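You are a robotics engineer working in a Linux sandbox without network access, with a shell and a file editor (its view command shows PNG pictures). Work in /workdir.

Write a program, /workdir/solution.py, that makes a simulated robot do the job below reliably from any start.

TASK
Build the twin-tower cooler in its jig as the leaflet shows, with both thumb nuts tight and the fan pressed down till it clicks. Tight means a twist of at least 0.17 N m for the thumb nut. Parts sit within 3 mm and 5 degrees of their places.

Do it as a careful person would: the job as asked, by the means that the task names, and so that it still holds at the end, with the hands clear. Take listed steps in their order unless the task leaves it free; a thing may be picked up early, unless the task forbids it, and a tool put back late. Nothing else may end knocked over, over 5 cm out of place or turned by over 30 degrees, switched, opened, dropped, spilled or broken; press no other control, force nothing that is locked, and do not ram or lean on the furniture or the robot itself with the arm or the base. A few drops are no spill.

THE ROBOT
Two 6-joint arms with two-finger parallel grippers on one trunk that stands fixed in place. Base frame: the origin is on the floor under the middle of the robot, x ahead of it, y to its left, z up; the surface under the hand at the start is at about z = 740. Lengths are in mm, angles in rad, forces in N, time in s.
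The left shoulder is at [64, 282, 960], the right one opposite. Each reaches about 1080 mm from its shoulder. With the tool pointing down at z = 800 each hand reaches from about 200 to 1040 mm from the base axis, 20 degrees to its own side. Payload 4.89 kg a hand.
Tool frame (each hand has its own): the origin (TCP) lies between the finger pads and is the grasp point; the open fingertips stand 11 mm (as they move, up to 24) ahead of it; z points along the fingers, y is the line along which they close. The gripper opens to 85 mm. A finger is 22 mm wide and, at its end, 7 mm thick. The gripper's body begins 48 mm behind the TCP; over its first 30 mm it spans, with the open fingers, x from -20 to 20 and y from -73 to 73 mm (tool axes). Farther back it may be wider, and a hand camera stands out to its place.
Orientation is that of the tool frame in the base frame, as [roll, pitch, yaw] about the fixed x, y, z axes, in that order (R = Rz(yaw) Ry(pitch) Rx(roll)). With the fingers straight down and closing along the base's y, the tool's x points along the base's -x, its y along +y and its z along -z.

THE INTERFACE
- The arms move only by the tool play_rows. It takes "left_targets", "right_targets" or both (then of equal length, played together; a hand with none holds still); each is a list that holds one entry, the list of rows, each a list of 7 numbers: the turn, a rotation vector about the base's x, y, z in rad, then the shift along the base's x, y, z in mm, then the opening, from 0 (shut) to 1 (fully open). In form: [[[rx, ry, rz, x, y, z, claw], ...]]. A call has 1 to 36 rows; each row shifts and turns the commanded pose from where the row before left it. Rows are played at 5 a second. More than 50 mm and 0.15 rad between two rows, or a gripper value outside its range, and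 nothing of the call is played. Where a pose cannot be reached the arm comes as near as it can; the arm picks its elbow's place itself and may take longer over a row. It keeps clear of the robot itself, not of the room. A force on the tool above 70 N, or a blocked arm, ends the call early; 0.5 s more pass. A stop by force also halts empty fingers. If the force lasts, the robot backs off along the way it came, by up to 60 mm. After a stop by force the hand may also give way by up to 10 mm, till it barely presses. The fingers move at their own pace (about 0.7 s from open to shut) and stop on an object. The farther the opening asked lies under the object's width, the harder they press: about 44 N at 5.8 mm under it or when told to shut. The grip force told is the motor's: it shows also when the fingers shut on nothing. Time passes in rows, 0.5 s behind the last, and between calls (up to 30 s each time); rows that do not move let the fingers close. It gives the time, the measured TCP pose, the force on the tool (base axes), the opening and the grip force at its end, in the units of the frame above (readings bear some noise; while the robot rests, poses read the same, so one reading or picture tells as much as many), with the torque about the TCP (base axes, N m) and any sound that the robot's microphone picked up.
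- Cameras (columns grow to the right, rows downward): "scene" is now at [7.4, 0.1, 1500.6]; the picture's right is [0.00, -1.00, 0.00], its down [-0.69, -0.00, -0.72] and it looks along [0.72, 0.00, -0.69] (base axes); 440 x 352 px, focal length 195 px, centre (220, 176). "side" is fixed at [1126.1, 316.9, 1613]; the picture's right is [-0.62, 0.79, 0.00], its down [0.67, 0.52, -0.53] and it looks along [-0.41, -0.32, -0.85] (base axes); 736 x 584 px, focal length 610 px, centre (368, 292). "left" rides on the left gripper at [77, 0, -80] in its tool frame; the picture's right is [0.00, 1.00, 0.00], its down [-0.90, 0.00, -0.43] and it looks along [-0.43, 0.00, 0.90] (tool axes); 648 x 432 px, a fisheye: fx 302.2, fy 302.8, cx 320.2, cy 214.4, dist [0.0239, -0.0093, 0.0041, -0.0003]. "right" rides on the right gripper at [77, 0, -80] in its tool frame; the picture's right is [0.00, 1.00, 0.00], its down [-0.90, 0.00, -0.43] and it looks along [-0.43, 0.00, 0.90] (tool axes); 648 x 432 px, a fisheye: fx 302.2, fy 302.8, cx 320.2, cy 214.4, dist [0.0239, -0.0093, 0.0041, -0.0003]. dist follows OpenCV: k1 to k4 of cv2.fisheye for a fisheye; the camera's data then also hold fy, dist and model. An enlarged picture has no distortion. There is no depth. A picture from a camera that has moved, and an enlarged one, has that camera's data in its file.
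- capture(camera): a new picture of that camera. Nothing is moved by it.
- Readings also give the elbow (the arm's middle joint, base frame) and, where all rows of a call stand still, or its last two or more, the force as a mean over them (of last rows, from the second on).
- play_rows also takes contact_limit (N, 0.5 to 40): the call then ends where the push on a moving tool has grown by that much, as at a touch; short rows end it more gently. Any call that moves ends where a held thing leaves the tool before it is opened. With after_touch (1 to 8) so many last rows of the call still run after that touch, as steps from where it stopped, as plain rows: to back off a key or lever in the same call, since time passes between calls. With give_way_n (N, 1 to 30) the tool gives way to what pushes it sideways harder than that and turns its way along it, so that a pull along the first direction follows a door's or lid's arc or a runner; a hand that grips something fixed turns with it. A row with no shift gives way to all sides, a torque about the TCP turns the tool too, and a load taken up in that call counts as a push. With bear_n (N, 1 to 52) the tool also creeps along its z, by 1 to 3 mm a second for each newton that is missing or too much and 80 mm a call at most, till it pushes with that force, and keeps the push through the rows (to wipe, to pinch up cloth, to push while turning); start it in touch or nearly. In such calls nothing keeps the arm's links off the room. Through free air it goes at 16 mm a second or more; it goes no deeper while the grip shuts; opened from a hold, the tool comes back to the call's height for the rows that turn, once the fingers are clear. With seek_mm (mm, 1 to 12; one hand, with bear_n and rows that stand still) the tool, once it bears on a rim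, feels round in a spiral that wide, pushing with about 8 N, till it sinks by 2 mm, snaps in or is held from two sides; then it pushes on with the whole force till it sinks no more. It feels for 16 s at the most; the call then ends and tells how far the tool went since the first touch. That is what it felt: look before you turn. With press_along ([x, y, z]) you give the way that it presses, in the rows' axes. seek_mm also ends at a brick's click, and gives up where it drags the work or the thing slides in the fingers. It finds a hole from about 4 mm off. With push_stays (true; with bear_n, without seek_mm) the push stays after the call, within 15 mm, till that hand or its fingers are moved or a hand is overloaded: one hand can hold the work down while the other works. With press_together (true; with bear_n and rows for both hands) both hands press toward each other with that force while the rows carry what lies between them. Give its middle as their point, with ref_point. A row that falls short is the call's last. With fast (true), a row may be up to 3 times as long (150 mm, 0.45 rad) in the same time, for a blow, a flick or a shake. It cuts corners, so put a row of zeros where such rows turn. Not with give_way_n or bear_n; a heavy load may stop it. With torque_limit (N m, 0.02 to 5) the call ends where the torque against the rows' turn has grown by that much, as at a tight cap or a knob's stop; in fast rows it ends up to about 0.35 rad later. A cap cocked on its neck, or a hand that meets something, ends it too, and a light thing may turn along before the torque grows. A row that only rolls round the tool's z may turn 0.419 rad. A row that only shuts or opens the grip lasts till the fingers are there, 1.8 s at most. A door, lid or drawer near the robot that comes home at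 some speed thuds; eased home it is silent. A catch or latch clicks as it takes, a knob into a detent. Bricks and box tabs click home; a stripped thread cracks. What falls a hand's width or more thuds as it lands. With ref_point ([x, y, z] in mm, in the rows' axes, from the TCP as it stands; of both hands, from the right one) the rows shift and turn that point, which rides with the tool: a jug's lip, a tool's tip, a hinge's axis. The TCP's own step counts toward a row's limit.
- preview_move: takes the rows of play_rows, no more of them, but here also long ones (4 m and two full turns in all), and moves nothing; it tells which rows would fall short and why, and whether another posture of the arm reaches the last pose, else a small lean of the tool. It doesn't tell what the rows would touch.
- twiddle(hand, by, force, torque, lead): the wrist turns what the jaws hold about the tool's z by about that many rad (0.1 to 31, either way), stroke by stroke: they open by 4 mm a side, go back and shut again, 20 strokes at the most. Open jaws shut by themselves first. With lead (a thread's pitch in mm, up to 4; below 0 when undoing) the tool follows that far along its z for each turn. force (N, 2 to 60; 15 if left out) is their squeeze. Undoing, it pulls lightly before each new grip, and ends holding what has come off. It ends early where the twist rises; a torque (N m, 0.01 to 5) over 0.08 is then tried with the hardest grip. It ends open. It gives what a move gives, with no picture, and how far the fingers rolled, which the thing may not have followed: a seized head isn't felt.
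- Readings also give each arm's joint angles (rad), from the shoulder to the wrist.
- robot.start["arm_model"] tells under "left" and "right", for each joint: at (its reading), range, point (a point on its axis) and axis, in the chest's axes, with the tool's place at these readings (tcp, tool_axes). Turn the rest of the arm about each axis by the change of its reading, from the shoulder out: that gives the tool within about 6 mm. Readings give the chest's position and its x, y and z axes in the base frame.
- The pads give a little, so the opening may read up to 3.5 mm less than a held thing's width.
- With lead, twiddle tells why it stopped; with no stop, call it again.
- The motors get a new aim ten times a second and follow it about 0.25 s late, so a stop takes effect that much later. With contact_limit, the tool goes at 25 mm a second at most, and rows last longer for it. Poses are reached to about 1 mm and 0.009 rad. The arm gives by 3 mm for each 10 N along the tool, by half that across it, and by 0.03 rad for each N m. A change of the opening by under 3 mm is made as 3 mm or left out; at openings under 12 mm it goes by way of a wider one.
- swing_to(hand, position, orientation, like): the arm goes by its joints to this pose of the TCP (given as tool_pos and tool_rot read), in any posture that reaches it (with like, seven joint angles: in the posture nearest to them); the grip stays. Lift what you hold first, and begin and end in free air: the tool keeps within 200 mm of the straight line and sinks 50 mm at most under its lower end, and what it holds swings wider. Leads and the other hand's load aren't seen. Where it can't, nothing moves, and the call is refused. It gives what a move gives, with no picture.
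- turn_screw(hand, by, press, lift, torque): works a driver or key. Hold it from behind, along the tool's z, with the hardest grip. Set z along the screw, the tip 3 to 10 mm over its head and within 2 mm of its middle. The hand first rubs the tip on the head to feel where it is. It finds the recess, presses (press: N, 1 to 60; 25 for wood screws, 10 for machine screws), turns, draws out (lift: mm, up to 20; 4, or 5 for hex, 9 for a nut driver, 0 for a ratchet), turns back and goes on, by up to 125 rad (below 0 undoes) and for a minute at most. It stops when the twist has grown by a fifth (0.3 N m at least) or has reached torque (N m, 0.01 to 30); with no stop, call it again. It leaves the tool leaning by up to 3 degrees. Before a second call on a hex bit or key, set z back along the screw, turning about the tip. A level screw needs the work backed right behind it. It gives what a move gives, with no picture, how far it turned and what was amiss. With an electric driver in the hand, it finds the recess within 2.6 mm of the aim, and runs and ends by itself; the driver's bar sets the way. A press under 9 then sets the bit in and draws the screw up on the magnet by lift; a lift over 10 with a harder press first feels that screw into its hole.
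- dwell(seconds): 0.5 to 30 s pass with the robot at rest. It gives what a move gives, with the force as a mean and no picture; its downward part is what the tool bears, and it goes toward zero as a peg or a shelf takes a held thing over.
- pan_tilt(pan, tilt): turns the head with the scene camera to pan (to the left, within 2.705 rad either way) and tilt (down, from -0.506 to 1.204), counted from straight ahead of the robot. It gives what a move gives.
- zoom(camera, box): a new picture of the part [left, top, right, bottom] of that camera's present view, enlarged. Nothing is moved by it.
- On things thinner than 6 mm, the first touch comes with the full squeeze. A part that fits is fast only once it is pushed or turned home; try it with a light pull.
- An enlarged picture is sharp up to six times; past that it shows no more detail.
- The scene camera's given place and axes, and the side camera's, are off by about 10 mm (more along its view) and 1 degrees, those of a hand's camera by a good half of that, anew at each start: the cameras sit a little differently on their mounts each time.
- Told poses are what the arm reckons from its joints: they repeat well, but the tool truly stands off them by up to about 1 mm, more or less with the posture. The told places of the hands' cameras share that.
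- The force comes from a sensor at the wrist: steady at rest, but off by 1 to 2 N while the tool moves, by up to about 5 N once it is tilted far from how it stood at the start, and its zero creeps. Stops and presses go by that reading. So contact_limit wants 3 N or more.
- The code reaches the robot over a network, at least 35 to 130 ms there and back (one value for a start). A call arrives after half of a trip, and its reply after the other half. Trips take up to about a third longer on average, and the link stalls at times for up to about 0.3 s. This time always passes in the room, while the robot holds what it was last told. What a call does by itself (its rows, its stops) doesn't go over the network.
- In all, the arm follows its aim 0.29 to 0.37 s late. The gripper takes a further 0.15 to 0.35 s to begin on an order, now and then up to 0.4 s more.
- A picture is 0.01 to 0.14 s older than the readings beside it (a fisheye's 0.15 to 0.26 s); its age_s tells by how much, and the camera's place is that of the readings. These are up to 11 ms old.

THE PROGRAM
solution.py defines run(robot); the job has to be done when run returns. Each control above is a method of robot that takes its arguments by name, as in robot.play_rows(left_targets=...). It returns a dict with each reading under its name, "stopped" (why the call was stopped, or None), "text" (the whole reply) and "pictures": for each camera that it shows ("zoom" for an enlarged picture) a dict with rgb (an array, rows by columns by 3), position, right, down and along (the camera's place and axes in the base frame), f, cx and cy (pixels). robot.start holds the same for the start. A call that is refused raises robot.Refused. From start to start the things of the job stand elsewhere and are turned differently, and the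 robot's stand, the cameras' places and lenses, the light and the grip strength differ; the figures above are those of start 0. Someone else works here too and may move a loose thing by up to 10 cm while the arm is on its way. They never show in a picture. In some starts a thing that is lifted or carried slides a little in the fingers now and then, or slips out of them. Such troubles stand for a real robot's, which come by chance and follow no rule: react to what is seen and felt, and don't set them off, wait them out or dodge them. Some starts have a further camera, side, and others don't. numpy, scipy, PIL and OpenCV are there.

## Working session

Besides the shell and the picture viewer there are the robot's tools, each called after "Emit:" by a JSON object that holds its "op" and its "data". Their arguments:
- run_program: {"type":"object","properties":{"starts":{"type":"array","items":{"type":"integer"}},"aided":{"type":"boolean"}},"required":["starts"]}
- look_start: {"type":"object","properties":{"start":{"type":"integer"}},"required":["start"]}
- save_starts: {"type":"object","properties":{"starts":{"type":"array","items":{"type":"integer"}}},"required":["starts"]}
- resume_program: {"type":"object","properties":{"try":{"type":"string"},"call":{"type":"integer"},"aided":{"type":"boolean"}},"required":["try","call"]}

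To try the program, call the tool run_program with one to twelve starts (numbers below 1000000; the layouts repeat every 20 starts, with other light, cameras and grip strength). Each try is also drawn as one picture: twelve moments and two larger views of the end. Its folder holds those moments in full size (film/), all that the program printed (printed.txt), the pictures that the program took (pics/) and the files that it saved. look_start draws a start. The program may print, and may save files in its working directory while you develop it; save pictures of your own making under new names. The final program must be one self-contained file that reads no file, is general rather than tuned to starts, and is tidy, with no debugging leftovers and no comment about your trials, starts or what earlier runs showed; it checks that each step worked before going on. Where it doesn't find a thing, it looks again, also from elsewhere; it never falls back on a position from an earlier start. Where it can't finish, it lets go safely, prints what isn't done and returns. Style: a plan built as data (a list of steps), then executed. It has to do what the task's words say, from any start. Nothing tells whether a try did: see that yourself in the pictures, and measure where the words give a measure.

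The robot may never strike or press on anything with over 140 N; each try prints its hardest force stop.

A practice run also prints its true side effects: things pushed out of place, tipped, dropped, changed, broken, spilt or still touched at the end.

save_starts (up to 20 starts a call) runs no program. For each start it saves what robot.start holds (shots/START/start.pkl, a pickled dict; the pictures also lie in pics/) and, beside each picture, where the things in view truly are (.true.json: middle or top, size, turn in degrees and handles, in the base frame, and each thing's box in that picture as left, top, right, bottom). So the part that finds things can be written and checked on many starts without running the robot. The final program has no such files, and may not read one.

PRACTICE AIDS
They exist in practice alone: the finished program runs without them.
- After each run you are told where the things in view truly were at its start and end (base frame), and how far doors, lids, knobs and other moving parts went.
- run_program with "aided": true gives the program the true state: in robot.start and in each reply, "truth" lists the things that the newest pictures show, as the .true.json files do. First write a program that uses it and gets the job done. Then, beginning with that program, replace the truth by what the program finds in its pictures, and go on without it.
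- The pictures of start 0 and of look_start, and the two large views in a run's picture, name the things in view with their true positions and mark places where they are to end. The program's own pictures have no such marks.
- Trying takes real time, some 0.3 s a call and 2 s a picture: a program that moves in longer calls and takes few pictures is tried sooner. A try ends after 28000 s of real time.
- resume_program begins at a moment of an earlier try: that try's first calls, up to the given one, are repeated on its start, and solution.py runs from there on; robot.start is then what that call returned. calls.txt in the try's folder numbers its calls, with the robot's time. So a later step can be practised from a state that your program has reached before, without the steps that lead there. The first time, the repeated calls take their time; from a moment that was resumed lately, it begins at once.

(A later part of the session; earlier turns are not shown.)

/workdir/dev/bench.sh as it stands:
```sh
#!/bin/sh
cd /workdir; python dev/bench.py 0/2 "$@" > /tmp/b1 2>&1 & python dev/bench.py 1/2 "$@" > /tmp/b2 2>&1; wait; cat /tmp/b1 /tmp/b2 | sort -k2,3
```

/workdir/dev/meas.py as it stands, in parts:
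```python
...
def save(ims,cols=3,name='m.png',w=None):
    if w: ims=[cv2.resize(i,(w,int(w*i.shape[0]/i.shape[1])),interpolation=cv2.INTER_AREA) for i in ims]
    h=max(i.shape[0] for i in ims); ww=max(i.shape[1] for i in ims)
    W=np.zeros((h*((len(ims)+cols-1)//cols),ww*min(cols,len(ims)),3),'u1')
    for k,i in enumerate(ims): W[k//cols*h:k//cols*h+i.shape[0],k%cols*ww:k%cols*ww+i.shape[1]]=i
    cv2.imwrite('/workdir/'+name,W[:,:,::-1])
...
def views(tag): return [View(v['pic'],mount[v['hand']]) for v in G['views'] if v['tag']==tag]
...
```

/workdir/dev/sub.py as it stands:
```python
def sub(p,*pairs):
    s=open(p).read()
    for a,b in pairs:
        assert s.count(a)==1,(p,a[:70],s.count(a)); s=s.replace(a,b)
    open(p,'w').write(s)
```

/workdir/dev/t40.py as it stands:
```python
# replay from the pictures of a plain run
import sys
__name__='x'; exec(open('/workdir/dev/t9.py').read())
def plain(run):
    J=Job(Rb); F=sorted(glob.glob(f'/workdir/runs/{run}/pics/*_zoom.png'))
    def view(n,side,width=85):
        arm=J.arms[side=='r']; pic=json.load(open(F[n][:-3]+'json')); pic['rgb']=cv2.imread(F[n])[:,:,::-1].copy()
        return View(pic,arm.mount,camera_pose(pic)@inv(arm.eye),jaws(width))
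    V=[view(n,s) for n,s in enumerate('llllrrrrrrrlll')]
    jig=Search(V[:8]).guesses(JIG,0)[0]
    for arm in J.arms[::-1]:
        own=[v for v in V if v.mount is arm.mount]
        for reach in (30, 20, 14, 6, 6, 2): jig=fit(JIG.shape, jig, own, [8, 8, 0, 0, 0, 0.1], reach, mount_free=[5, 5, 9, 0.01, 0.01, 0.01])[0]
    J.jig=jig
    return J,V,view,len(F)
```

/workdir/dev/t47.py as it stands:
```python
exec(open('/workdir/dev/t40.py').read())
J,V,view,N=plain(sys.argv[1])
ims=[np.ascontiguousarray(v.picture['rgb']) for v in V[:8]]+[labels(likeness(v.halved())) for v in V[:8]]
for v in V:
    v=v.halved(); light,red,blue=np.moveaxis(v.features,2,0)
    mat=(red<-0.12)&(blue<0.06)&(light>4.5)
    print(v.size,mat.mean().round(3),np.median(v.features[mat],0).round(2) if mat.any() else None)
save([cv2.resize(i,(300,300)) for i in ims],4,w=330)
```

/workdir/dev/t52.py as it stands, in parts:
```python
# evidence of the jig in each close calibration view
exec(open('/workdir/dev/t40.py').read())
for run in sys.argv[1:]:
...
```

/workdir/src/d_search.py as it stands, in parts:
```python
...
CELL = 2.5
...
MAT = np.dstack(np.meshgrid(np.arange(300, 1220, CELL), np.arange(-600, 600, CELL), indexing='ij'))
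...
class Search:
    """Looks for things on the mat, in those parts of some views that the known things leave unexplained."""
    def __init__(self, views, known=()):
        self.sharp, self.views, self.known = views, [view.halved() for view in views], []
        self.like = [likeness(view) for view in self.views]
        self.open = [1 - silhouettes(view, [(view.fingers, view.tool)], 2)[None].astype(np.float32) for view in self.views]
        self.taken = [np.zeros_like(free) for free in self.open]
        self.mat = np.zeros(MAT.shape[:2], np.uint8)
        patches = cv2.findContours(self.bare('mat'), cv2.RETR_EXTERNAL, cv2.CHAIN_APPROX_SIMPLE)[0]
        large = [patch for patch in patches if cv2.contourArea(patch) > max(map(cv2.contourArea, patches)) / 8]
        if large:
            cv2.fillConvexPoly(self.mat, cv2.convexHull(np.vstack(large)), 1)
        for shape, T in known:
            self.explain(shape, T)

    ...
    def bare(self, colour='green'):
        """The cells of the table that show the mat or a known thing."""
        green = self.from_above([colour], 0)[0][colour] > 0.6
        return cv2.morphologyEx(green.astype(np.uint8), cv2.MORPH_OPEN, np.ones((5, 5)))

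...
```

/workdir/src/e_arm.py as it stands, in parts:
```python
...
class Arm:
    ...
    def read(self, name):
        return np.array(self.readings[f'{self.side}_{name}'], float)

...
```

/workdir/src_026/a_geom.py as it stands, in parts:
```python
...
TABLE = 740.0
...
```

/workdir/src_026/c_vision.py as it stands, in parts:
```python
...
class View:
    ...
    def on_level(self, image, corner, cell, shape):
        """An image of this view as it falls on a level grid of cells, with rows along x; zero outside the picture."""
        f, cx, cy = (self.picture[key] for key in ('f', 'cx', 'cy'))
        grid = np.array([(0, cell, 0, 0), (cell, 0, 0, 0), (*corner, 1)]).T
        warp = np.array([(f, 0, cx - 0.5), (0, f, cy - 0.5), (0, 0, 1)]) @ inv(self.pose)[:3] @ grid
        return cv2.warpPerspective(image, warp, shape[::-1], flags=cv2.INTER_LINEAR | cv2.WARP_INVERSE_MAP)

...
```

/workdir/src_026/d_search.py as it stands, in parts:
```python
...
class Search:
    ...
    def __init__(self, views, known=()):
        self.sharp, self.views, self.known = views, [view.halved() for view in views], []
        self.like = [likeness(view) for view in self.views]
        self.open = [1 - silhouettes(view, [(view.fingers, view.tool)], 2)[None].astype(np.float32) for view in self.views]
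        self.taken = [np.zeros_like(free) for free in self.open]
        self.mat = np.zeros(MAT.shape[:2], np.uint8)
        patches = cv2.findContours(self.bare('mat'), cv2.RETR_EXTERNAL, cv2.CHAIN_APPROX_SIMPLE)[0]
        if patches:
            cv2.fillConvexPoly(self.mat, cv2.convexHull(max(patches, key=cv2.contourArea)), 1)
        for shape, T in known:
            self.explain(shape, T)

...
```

View /workdir/m.png

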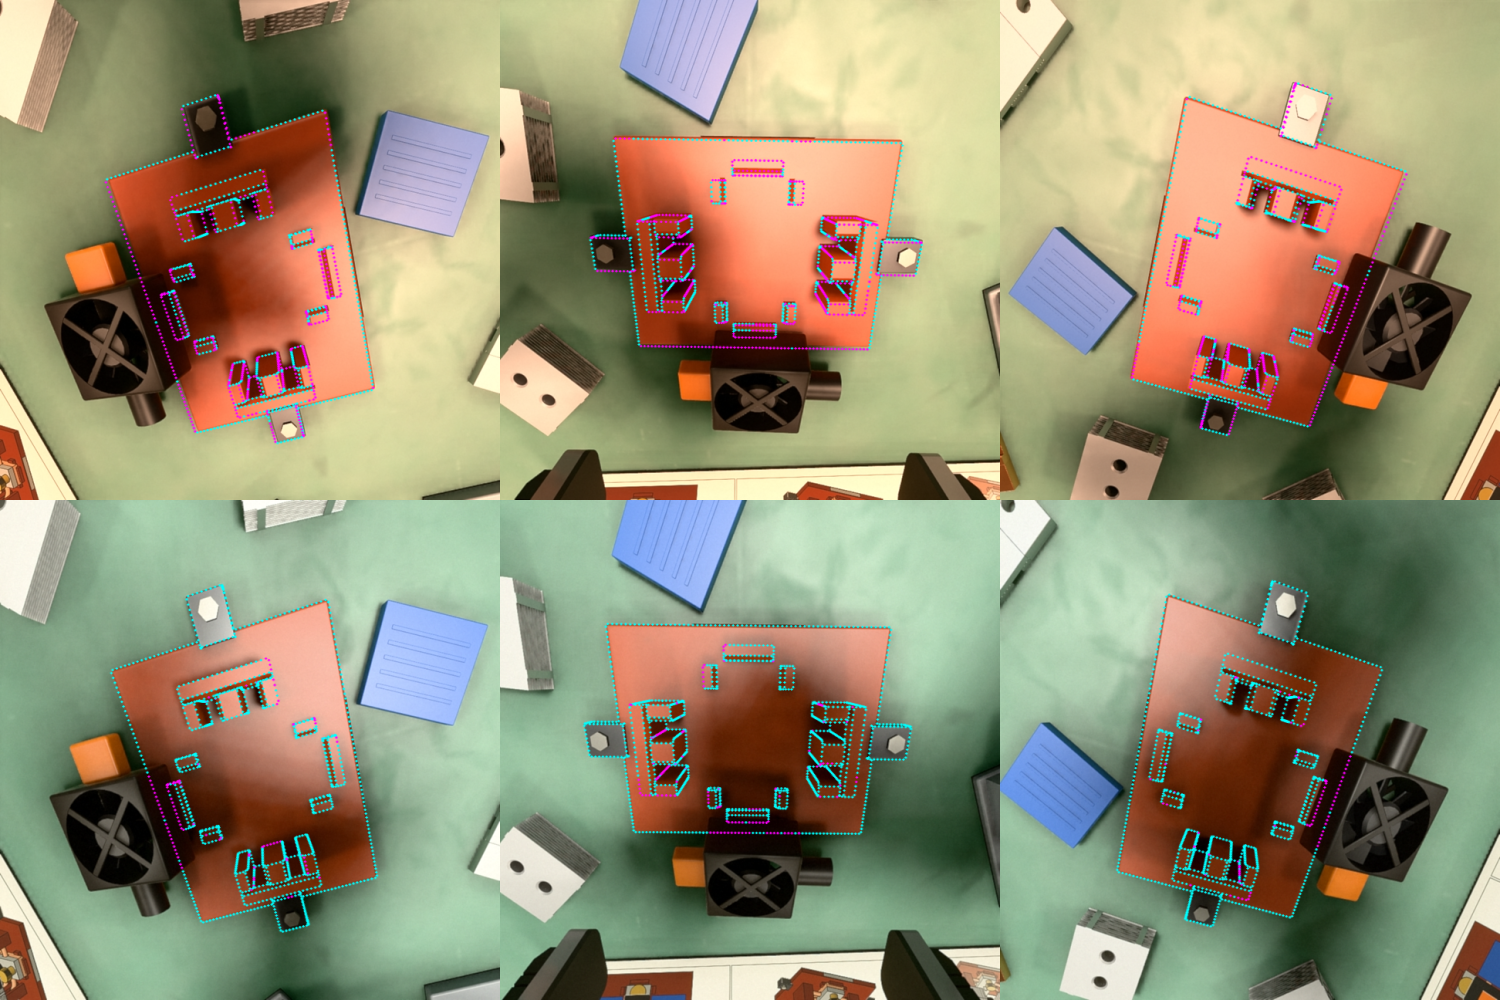

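```bash
cd /workdir && R=$(ls runs | grep -E '^02[3-6]_'); A=$(echo "$R" | sed -n '1~2p'); B=$(echo "$R" | sed -n '2~2p'); (python dev/t50.py none $A > /tmp/r1 2>&1 & python dev/t50.py none $B > /tmp/r2 2>&1; wait; cat /tmp/r1 /tmp/r2 | sort; sh dev/bench.sh) > /tmp/reg.txt 2>&1; cat /tmp/reg.txt
```

```text
Still running in the background as job /tmp/bash_jobs.1000/b6862c090d1b (pid 5319).
```

```bash
cat /tmp/reg.txt
```

```text
023_start400 none ev-42 3 13 older:0.56 fan:0.47  rest:0.41  pack:0.56  pack:0.55  pack:0.54  pack:0.53 *fan:0.49 UNSURE 72s
023_start401 none ev-64 3 13  29s
023_start402 none ev231 3 13  23s
023_start403 none ev32 3 13  26s
023_start404 none ev235 3 13  22s
023_start405 none ev-73 3 13  25s
023_start406 none ev-3 3 13  23s
023_start407 none ev-27 3 13 aflet:0.53  21s
023_start408 none ev46 3 13  22s
023_start409 none ev-80 3 13  29s
024_start410 none ev-8 3 13 aflet:0.55  25s
024_start411 none ev34 3 13 aflet:0.52  23s
024_start412 none ev234 3 13  22s
024_start413 none ev10 3 13 aflet:0.52  25s
024_start414 none ev-51 3 13  pack:0.56  pack:0.51  pack:0.46 * pack:0.46 UNSURE 49s
024_start415 none ev-142 3 13 aflet:0.53  21s
024_start416 none ev-86 3 13  pack:0.54  23s
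024_start417 none ev-177 3 13 fan:0.53  23s
024_start418 none ev1 3 13  28s
024_start419 none ev248 3 13  22s
025_start417 none ev-211 3 13 fan:0.52  24s
025_start420 none ev80 3 13 fan:0.55  20s
025_start421 none ev-19 3 13 aflet:0.55  25s
025_start422 none ev18 3 13  21s
025_start423 none ev-101 3 13  pack:0.56  pack:0.55 block:0.55 b nut:0.53  25s
025_start424 none ev202 3 13  20s
025_start425 none ev-59 3 13  pack:0.56  pack:0.55  24s
025_start426 none ev198 3 13  24s
025_start427 none ev23 3 13 aflet:0.50  pack:0.54  pack:0.52  20s
025_start428 none ev-54 3 13  24s
026_start420 none ev81 3 13 fan:0.56  21s
026_start429 none ev131 3 13  28s
026_start430 none ev175 3 13 aflet:0.52  23s
026_start431 none ev173 3 13 aflet:0.55  27s
026_start432 none ev-24 3 13 aflet:0.55  25s
026_start433 none ev12 3 13 aflet:0.53  29s
026_start434 none ev242 3 13 aflet:0.51  27s
026_start435 none ev89 3 13  22s
026_start436 none ev152 3 13  25s
026_start437 none ev122 3 13  pack:0.55  23s
ok   018/140 009 pipe 19 v 0.59(q0.64 t32 d1) 0.41(q0.49 t147 d7) 36s
ok   019/200 005 base 8 v 0.74(q0.78 t156 d1) 0.53(q0.57 t156 d22) 35s
ok   019/200 006 base 11 v 0.74(q0.76 t156 d1) 0.52(q0.55 t156 d21) 64s
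ok   019/204 037 block 25 v 0.66(q0.69 t0 d1) 0.33(q0.40 t0 d22) 79s
ok   019/204 040 base 22 v 0.63(q0.68 t128 d1) 0.38(q0.48 t128 d23) 81s
ok   019/205 009 pipe 8 v 0.66(q0.69 t123 d1) 0.43(q0.49 t11 d89) 38s
ok   019/205 011 pipe 22 v 0.61(q0.66 t123 d0) 0.44(q0.49 t114 d6) 64s
ok   019/207 011 pipe 11 v 0.65(q0.71 t23 d4) 0.53(q0.58 t17 d9) 36s
ok   019/208 006 pipe 8 v 0.57(q0.61 t41 d0) 0.46(q0.51 t23 d7) 30s
ok   019/212 006 base 8 v 0.67(q0.78 t128 d1) 0.43(q0.51 t109 d580) 23s
ok   019/216 011 pipe 8 v 0.64(q0.68 t19 d1) 0.59(q0.63 t18 d5) 30s
ok   019/218 016 pipe 8 v 0.65(q0.74 t65 d1) 0.36(q0.49 t90 d7) 26s
ok   020/206 009 pipe 8 v 0.65(q0.68 t55 d1) 0.53(q0.56 t50 d6) 36s
ok   020/209 046 pack 8 v 0.60(q0.64 t31 d1) 0.35(q0.38 t108 d15) 32s
ok   020/209 047 pack 22 v 0.57(q0.62 t32 d2) 0.34(q0.38 t113 d18) 44s
ok   020/209 058 pack 8 v 0.60(q0.64 t30 d0) 0.36(q0.38 t27 d6) 30s
ok   020/209 059 pack 22 v 0.55(q0.62 t31 d1) 0.35(q0.41 t109 d16) 51s
ok   020/211 015 pipe 8 v 0.45(q0.54 t25 d3) 0.26(q0.29 t90 d598) 28s
ok   020/211 016 pipe 22 v 0.55(q0.62 t27 d0) 0.48(q0.56 t25 d6) 47s
ok   020/214 016 pipe 8 v 0.59(q0.61 t83 d1) 0.52(q0.55 t25 d79) 37s
ok   020/215 010 pipe 8 v 0.53(q0.61 t25 d0) 0.44(q0.51 t23 d6) 32s
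ok   020/215 016 pipe 8 v 0.63(q0.67 t91 d0) 0.42(q0.50 t90 d14) 35s
ok   021/306 003 base 8 v 0.57(q0.67 t53 d1) 0.53(q0.62 t127 d19) 34s
ok   021/306 004 base 19 v 0.57(q0.69 t53 d1) 0.54(q0.65 t126 d19) 52s
ok   021/306 006 base 19 v 0.57(q0.68 t53 d2) 0.54(q0.64 t126 d19) 49s
ok   021/306 008 base 22 v 0.56(q0.67 t53 d2) 0.53(q0.63 t126 d19) 53s
ok   022/311 066 fan 8 v 0.51(q0.67 t1 d3) 0.33(q0.48 t21 d7) 19s
ok   022/312 067 fan 8 v 0.42(q0.67 t0 d1) 0.22(q0.36 t38 d10) 19s
ok   022/312 068 fan 19 v 0.54(q0.65 t1 d1) 0.24(q0.37 t27 d17) 33s
ok   022/315 052 pack 8 v 0.46(q0.60 t40 d1) 0.34(q0.45 t89 d30) 17s
ok   022/315 053 pack 19 v 0.48(q0.59 t140 d1) 0.29(q0.37 t146 d5) 36s
ok   022/316 022 nut 8 v 0.76(q0.80 t90 d2) - 15s
ok   022/316 023 nut 22 v 0.71(q0.73 t90 d2) - 27s
ok   022/316 029 nut 8 v 0.78(q0.80 t90 d2) 0.44(q0.47 t118 d6) 14s
FAIL 022/315 062 pack 22 v 0.50(q0.61 t145 d1) 0.58(q0.60 t0 d443) 34s
FAIL 022/315 071 pack 22 v 0.48(q0.59 t33 d1) 0.59(q0.61 t0 d442) 36s
```

```bash
cd /workdir && cp src/d_search.py /tmp/d_new.py && cp src_026/d_search.py src/d_search.py && (python dev/t50.py none 023_start400 & python dev/t50.py none 024_start414; wait); cp /tmp/d_new.py src/d_search.py; python dev/t47.py 023_start400
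```

```text
024_start414 none ev-51 3 13  pack:0.56  pack:0.55  pack:0.54  pack:0.48 * pack:0.48 UNSURE 47s
023_start400 none ev-42 3 13 older:0.56 fan:0.47  rest:0.41  pack:0.56  pack:0.55  pack:0.54  pack:0.53 *fan:0.49 UNSURE 61s
[324 324] 0.307 [ 5.17 -0.24 -0.14]
[324 324] 0.681 [ 5.03 -0.26 -0.15]
[324 324] 0.501 [ 5.03 -0.26 -0.15]
[324 324] 0.279 [ 5.12 -0.25 -0.14]
[324 324] 0.268 [ 5.09 -0.26 -0.13]
[324 324] 0.647 [ 5.13 -0.25 -0.13]
[324 324] 0.594 [ 5.05 -0.28 -0.14]
[324 324] 0.281 [ 5.16 -0.27 -0.13]
[324 324] 0.547 [ 4.98 -0.27 -0.14]
[324 324] 0.486 [ 5.03 -0.28 -0.14]
[324 324] 0.56 [ 5.09 -0.25 -0.13]
[324 324] 0.569 [ 5.07 -0.23 -0.14]
[324 324] 0.466 [ 4.95 -0.26 -0.14]
[324 324] 0.547 [ 5.07 -0.26 -0.15]
```

View /workdir/m.png

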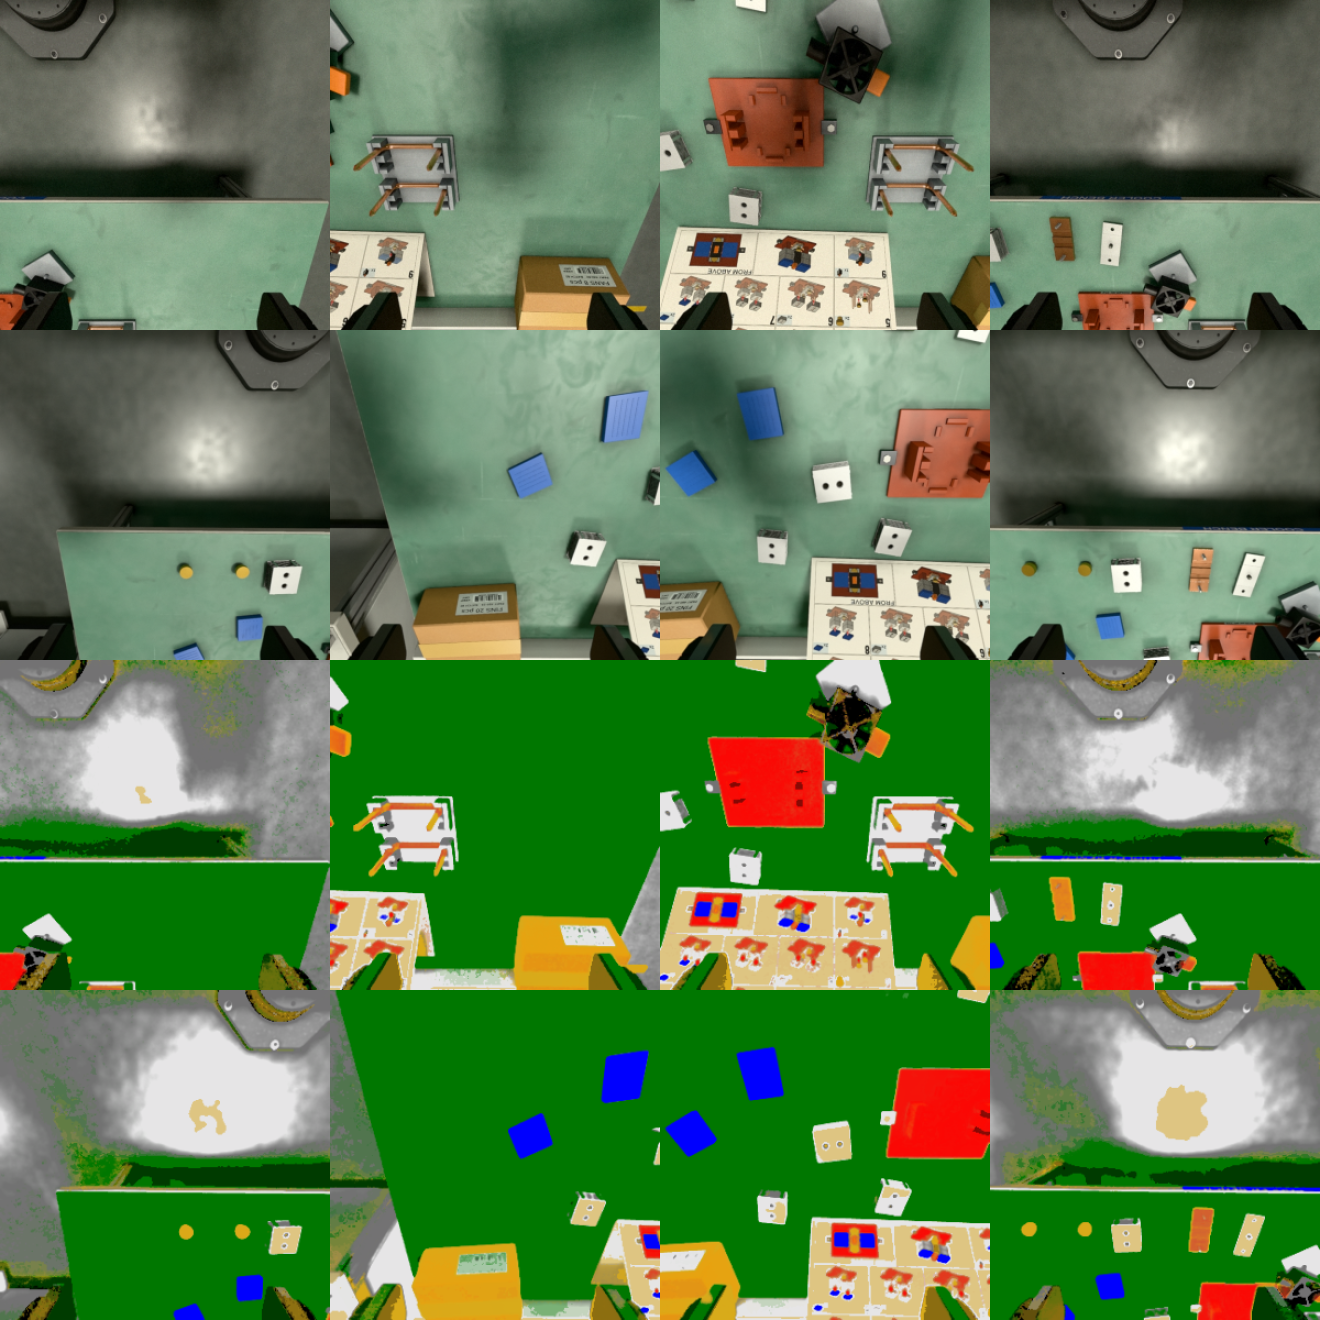

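```bash
cd /workdir && python - <<'E'
exec(open('dev/sub.py').read())
sub('src/d_search.py',
('''        large = [patch for patch in patches if cv2.contourArea(patch) > max(map(cv2.contourArea, patches)) / 8]
        if large:
            cv2.fillConvexPoly(self.mat, cv2.convexHull(np.vstack(large)), 1)
''','''        if patches:
            cv2.fillConvexPoly(self.mat, cv2.convexHull(max(patches, key=cv2.contourArea)), 1)
'''))
E
cat > dev/t53.py <<'E'
exec(open('/workdir/dev/t40.py').read())
ims=[]
for run in sys.argv[1:]:
    J,V,view,N=plain(run); S=Search(V)
    grid=((*MAT[0,0],TABLE),CELL,MAT.shape[:2]); tot=0
    for v,free in zip(S.views[:8],S.open): tot=tot+v.on_level(np.dstack([v.picture['rgb']*free[...,None],free]).astype('f4'),*grid)
    im=(tot[...,:3]/np.maximum(tot[...,3:],1e-3)).clip(0,255).astype('u1').copy()
    cv2.drawContours(im,cv2.findContours(S.bare('mat'),cv2.RETR_LIST,cv2.CHAIN_APPROX_SIMPLE)[0],-1,(255,255,0),1)
    cv2.drawContours(im,cv2.findContours(S.mat,cv2.RETR_LIST,cv2.CHAIN_APPROX_SIMPLE)[0],-1,(255,0,255),2)
    im=im[::-1,::-1].copy(); cv2.putText(im,run[-3:],(5,30),0,1,(255,0,0),2); ims.append(im)
save(ims,7,w=270)
E
python dev/t53.py $(ls runs | grep -E '^02[3-6]_' | grep -v '025_start417\|026_start420')
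```

```text
(no output)
```

View /workdir/m.png

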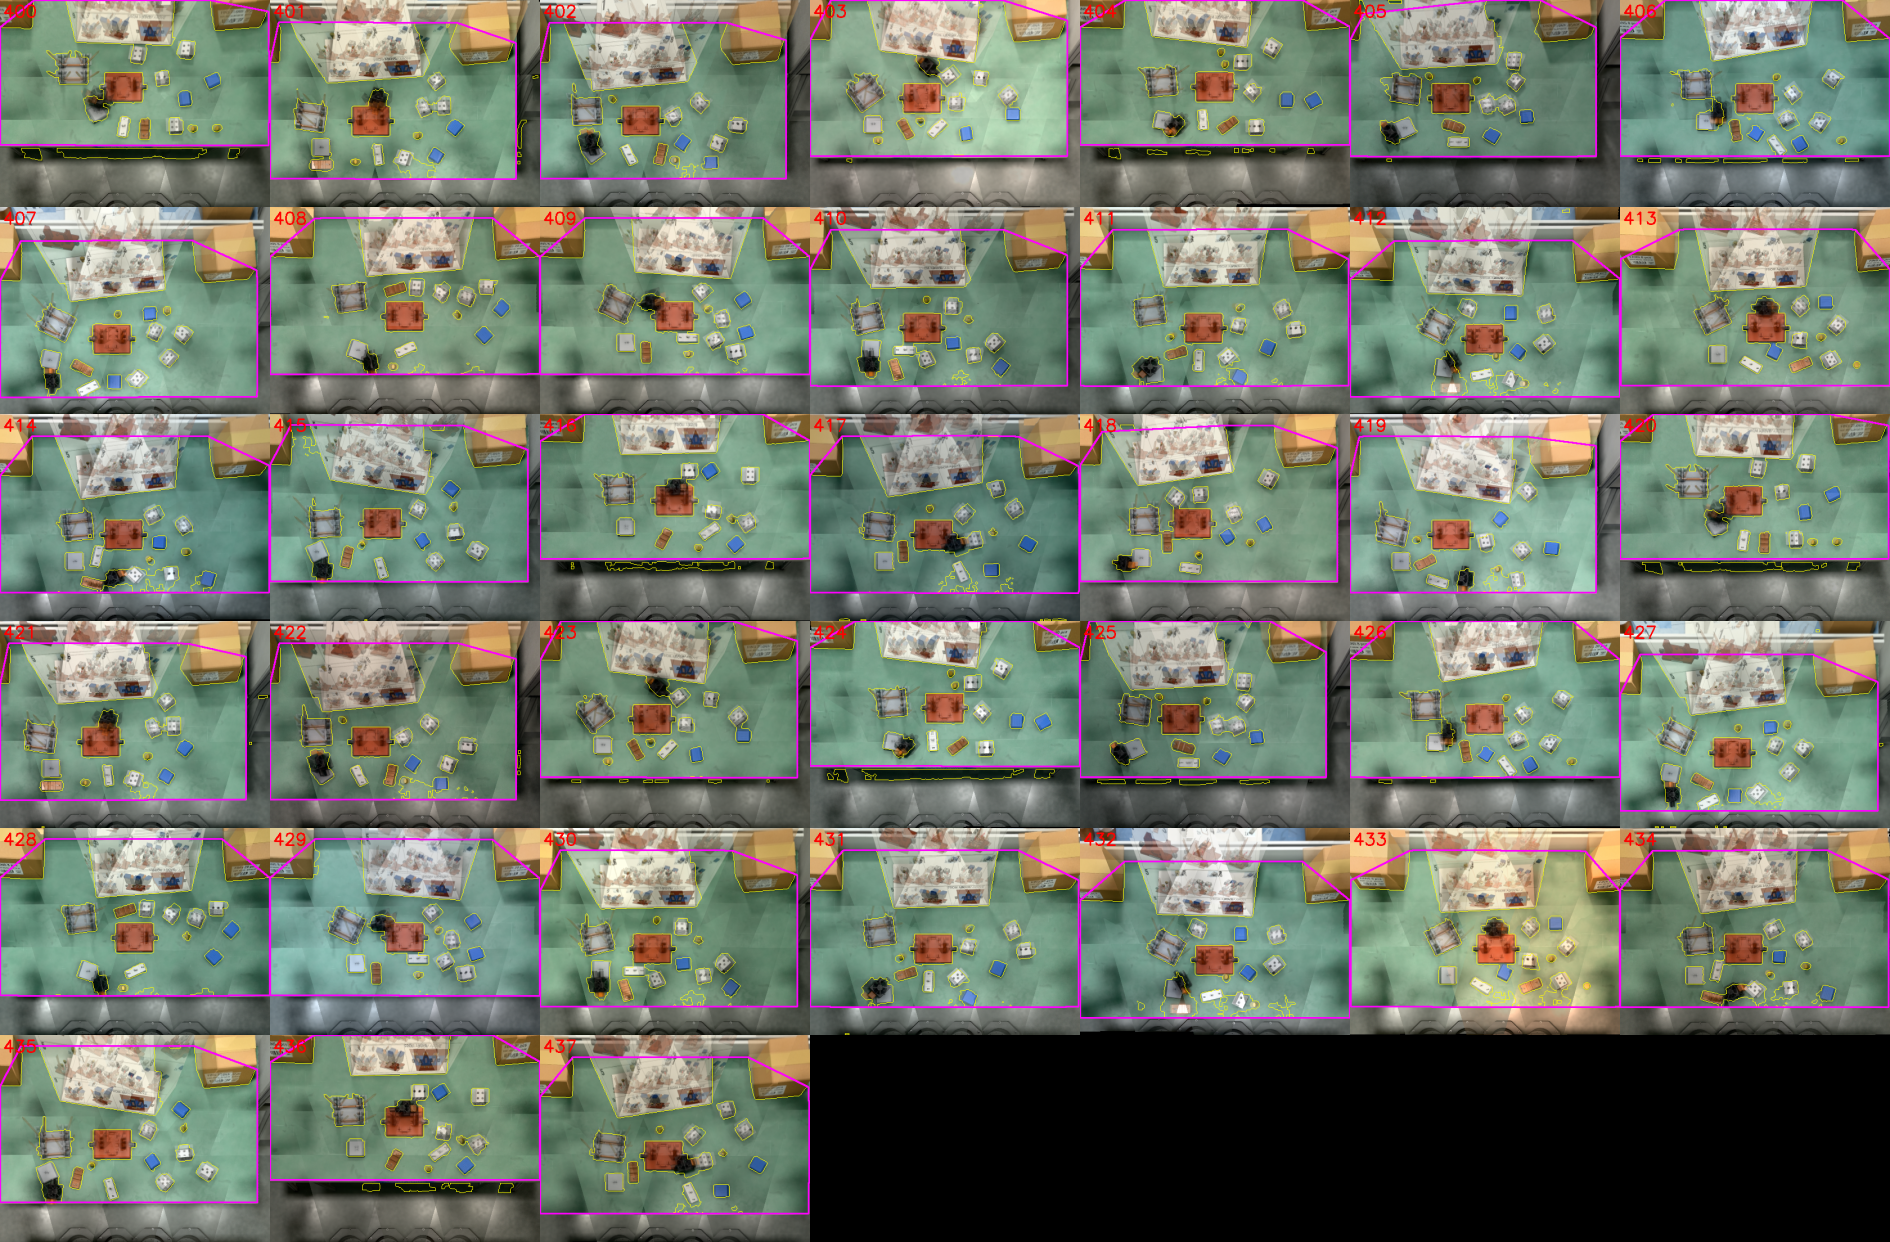

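```bash
cd /workdir && python - <<'E'
exec(open('dev/sub.py').read())
sub('src/d_search.py',
('''        if patches:
            cv2.fillConvexPoly(self.mat, cv2.convexHull(max(patches, key=cv2.contourArea)), 1)
''','''        large = [patch for patch in patches if cv2.contourArea(patch) > max(map(cv2.contourArea, patches)) / 3]
        if large:
            cv2.fillConvexPoly(self.mat, cv2.convexHull(np.vstack(large)), 1)
'''))
E
cat > dev/t54.py <<'E'
exec(open('/workdir/dev/t40.py').read())
for run in sys.argv[1:]:
    J,V,view,N=plain(run); S=Search(V)
    a=sorted(map(cv2.contourArea,cv2.findContours(S.bare('mat'),cv2.RETR_EXTERNAL,cv2.CHAIN_APPROX_SIMPLE)[0]))
    print(run[-3:],round(([0]+a)[-2]/a[-1],3),end='; ')
E
python dev/t54.py 023_start400 025_start420 025_start424 024_start416 026_start436 026_start432 024_start414; echo
(python dev/t50.py blur 026_start430 023_start400 024_start414 025_start427; python dev/t50.py dark+warm 025_start423 026_start436) & (python dev/t50.py noise 026_start430 023_start400 024_start414 025_start427;  python dev/t50.py dark+cool+noise 025_start423 026_start436); wait
```

```text
400 0.043; 420 0.034; 424 0.044; 416 0.024; 436 0.008; 432 0.001; 414 0.007; 
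026_start430 noise ev215 3 13 fan:0.50 *fan:0.55  48s
023_start400 noise ev99 3 13 fan:0.48  rest:0.47  pack:0.56  pack:0.55  pack:0.54  pack:0.53 *fan:0.42 UNSURE 50s
026_start430 blur ev48 3 13 aflet:0.45 older:0.43  pipe:0.54  pipe:0.53 fan:0.49  rest:0.47  pack:0.51  pack:0.46 block:0.53  base:0.49 b nut:0.49 *fan:0.49 * pack:0.46 * pack:0.46 * pack:0.41 * base:0.49 *b nut:0.49 UNSURE 128s
024_start414 noise ev130 3 13  pack:0.54  pack:0.50 * pack:0.50 * pack:0.48 UNSURE 51s
025_start427 noise ev77 3 13  pack:0.55  pack:0.54  pack:0.50  23s
025_start423 dark+cool+noise ev158 3 13 aflet:0.54 older:0.50  rest:0.54  pack:0.54  pack:0.53  pack:0.53  pack:0.46 block:0.53 * pack:0.49 UNSURE 63s
026_start436 dark+cool+noise ev216 3 13 older:0.53  27s
023_start400 blur ev-117 2 10 older:0.40  pipe:0.11 fan:0.37  rest:0.31 cover:0.54  pack:0.43 block:0.55  base:0.46 b nut:0.54 older:0.40 * pipe:0.49 * pipe:0.30 *fan:0.25  rest:0.31 * pack:0.45 * pack:0.41 * pack:0.40 * pack:0.39 * base:0.46 UNSURE 177s
024_start414 blur ev-122 3 11 aflet:0.54 older:0.45  pipe:0.53 fan:0.52  pack:0.42 block:0.49 * pack:0.42 * pack:0.41 * pack:0.40 *block:0.50 UNSURE 128s
025_start427 blur ev-82 3 12 aflet:0.47 older:0.46  pipe:0.50 fan:0.52  pack:0.47  base:0.52 * pack:0.47 * pack:0.46 * pack:0.42 * pack:0.40 UNSURE 49s
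025_start423 dark+warm ev-123 3 13 older:0.56  pack:0.55 block:0.54  28s
026_start436 dark+warm ev111 3 13  26s
```

```bash
cd /workdir && cat > dev/t55.py <<'E'
# sharpness and grain per camera, from the first sweep pictures
__name__='x'; import sys; exec(open('/workdir/dev/t9.py').read())
out=[]
for d in sorted(glob.glob('runs/02[0-6]_*')+glob.glob('runs/01[4589]*')):
    F=sorted(glob.glob(d+'/pics/*_zoom.png'))[:8]
    if len(F)<8: continue
    for s,fs in (('l',F[2:4]),('r',F[6:8])):
        w=[];nz=[];br=[]
        for f in fs:
            g=cv2.imread(f)[...,1].astype('f4')
            def grad(sig): b=cv2.GaussianBlur(g,(0,0),sig); return np.hypot(cv2.Sobel(b,-1,1,0),cv2.Sobel(b,-1,0,1))/8
            a,b=grad(0.6),grad(2.0); m=(b>8)&(a>=cv2.dilate(a,np.ones((3,3))))
            r=np.percentile(a[m]/b[m],60)**2   # (s2+4)/(s2+.36)
            w.append(np.sqrt(max(0,(4-.36*r)/(r-1)))); res=g-cv2.GaussianBlur(g,(0,0),1.5); nz.append(np.median(np.abs(res))*1.48); br.append(np.median(g))
        out.append((d[5:]+s,np.mean(w),np.mean(nz),np.mean(br)))
for k,n in ((1,'blur'),(2,'grain'),(3,'bright')):
    o=sorted(out,key=lambda r:r[k]); print(n,len(o),np.percentile([r[k] for r in o],[0,5,25,50,75,95,100]),[(r[0][-4:],round(float(r[k]),2)) for r in o[:3]+o[-6:]])
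E
python dev/t55.py
```

```text
blur 224 [0.34 0.39 0.51 0.6  0.73 0.93 1.03] [('428r', 0.34), ('415l', 0.35), ('134r', 0.36), ('138r', 0.95), ('139l', 0.95), ('437r', 0.95), ('403r', 0.96), ('414r', 0.97), ('214r', 1.03)]
grain 224 [0.8  0.92 1.15 1.49 2.02 2.62 3.01] [('138r', 0.8), ('417r', 0.84), ('417r', 0.84), ('208r', 2.67), ('309l', 2.7), ('133r', 2.73), ('214l', 2.77), ('122l', 2.78), ('207l', 3.01)]
bright 224 [ 92.5  101.   114.5  123.75 135.12 152.93 171.5 ] [('144l', 92.5), ('405l', 93.0), ('425l', 93.5), ('407r', 159.0), ('433r', 159.5), ('137l', 161.0), ('307l', 162.0), ('419r', 171.0), ('403r', 171.5)]
```

```bash
cd /workdir && ./mk.sh && cp -r src src_027 && diff src_026/d_search.py src/d_search.py; awk 'length>130' solution.py | wc -l; md5sum solution.py; python -m pyflakes solution.py 2>&1 | head -3
```

```text
28c28
<     """For each colour, how well each pixel suits it."""
---
>     """For each colour, how well each pixel suits it; the mat, greenish under any cast, gives the white balance."""
30c30
<     mat = (red < -0.12) & (blue < 0.06) & (light > 4.5)
---
>     mat = (red + 1.5 * blue < -0.25) & (red < 0.1) & (light > np.median(light) - 0.5)
31a32,33
>     burnt_out = view.picture['rgb'][..., 0] > 252
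>     red = np.where(burnt_out, np.maximum(red, tint[0] + 0.24), red)
189,190c191,193
<         if patches:
<             cv2.fillConvexPoly(self.mat, cv2.convexHull(max(patches, key=cv2.contourArea)), 1)
---
>         large = [patch for patch in patches if cv2.contourArea(patch) > max(map(cv2.contourArea, patches)) / 3]
>         if large:
>             cv2.fillConvexPoly(self.mat, cv2.convexHull(np.vstack(large)), 1)
0
d5c60d6a851430ff3d34ad225c304e1f  solution.py
python3.13: No module named pyflakes
```

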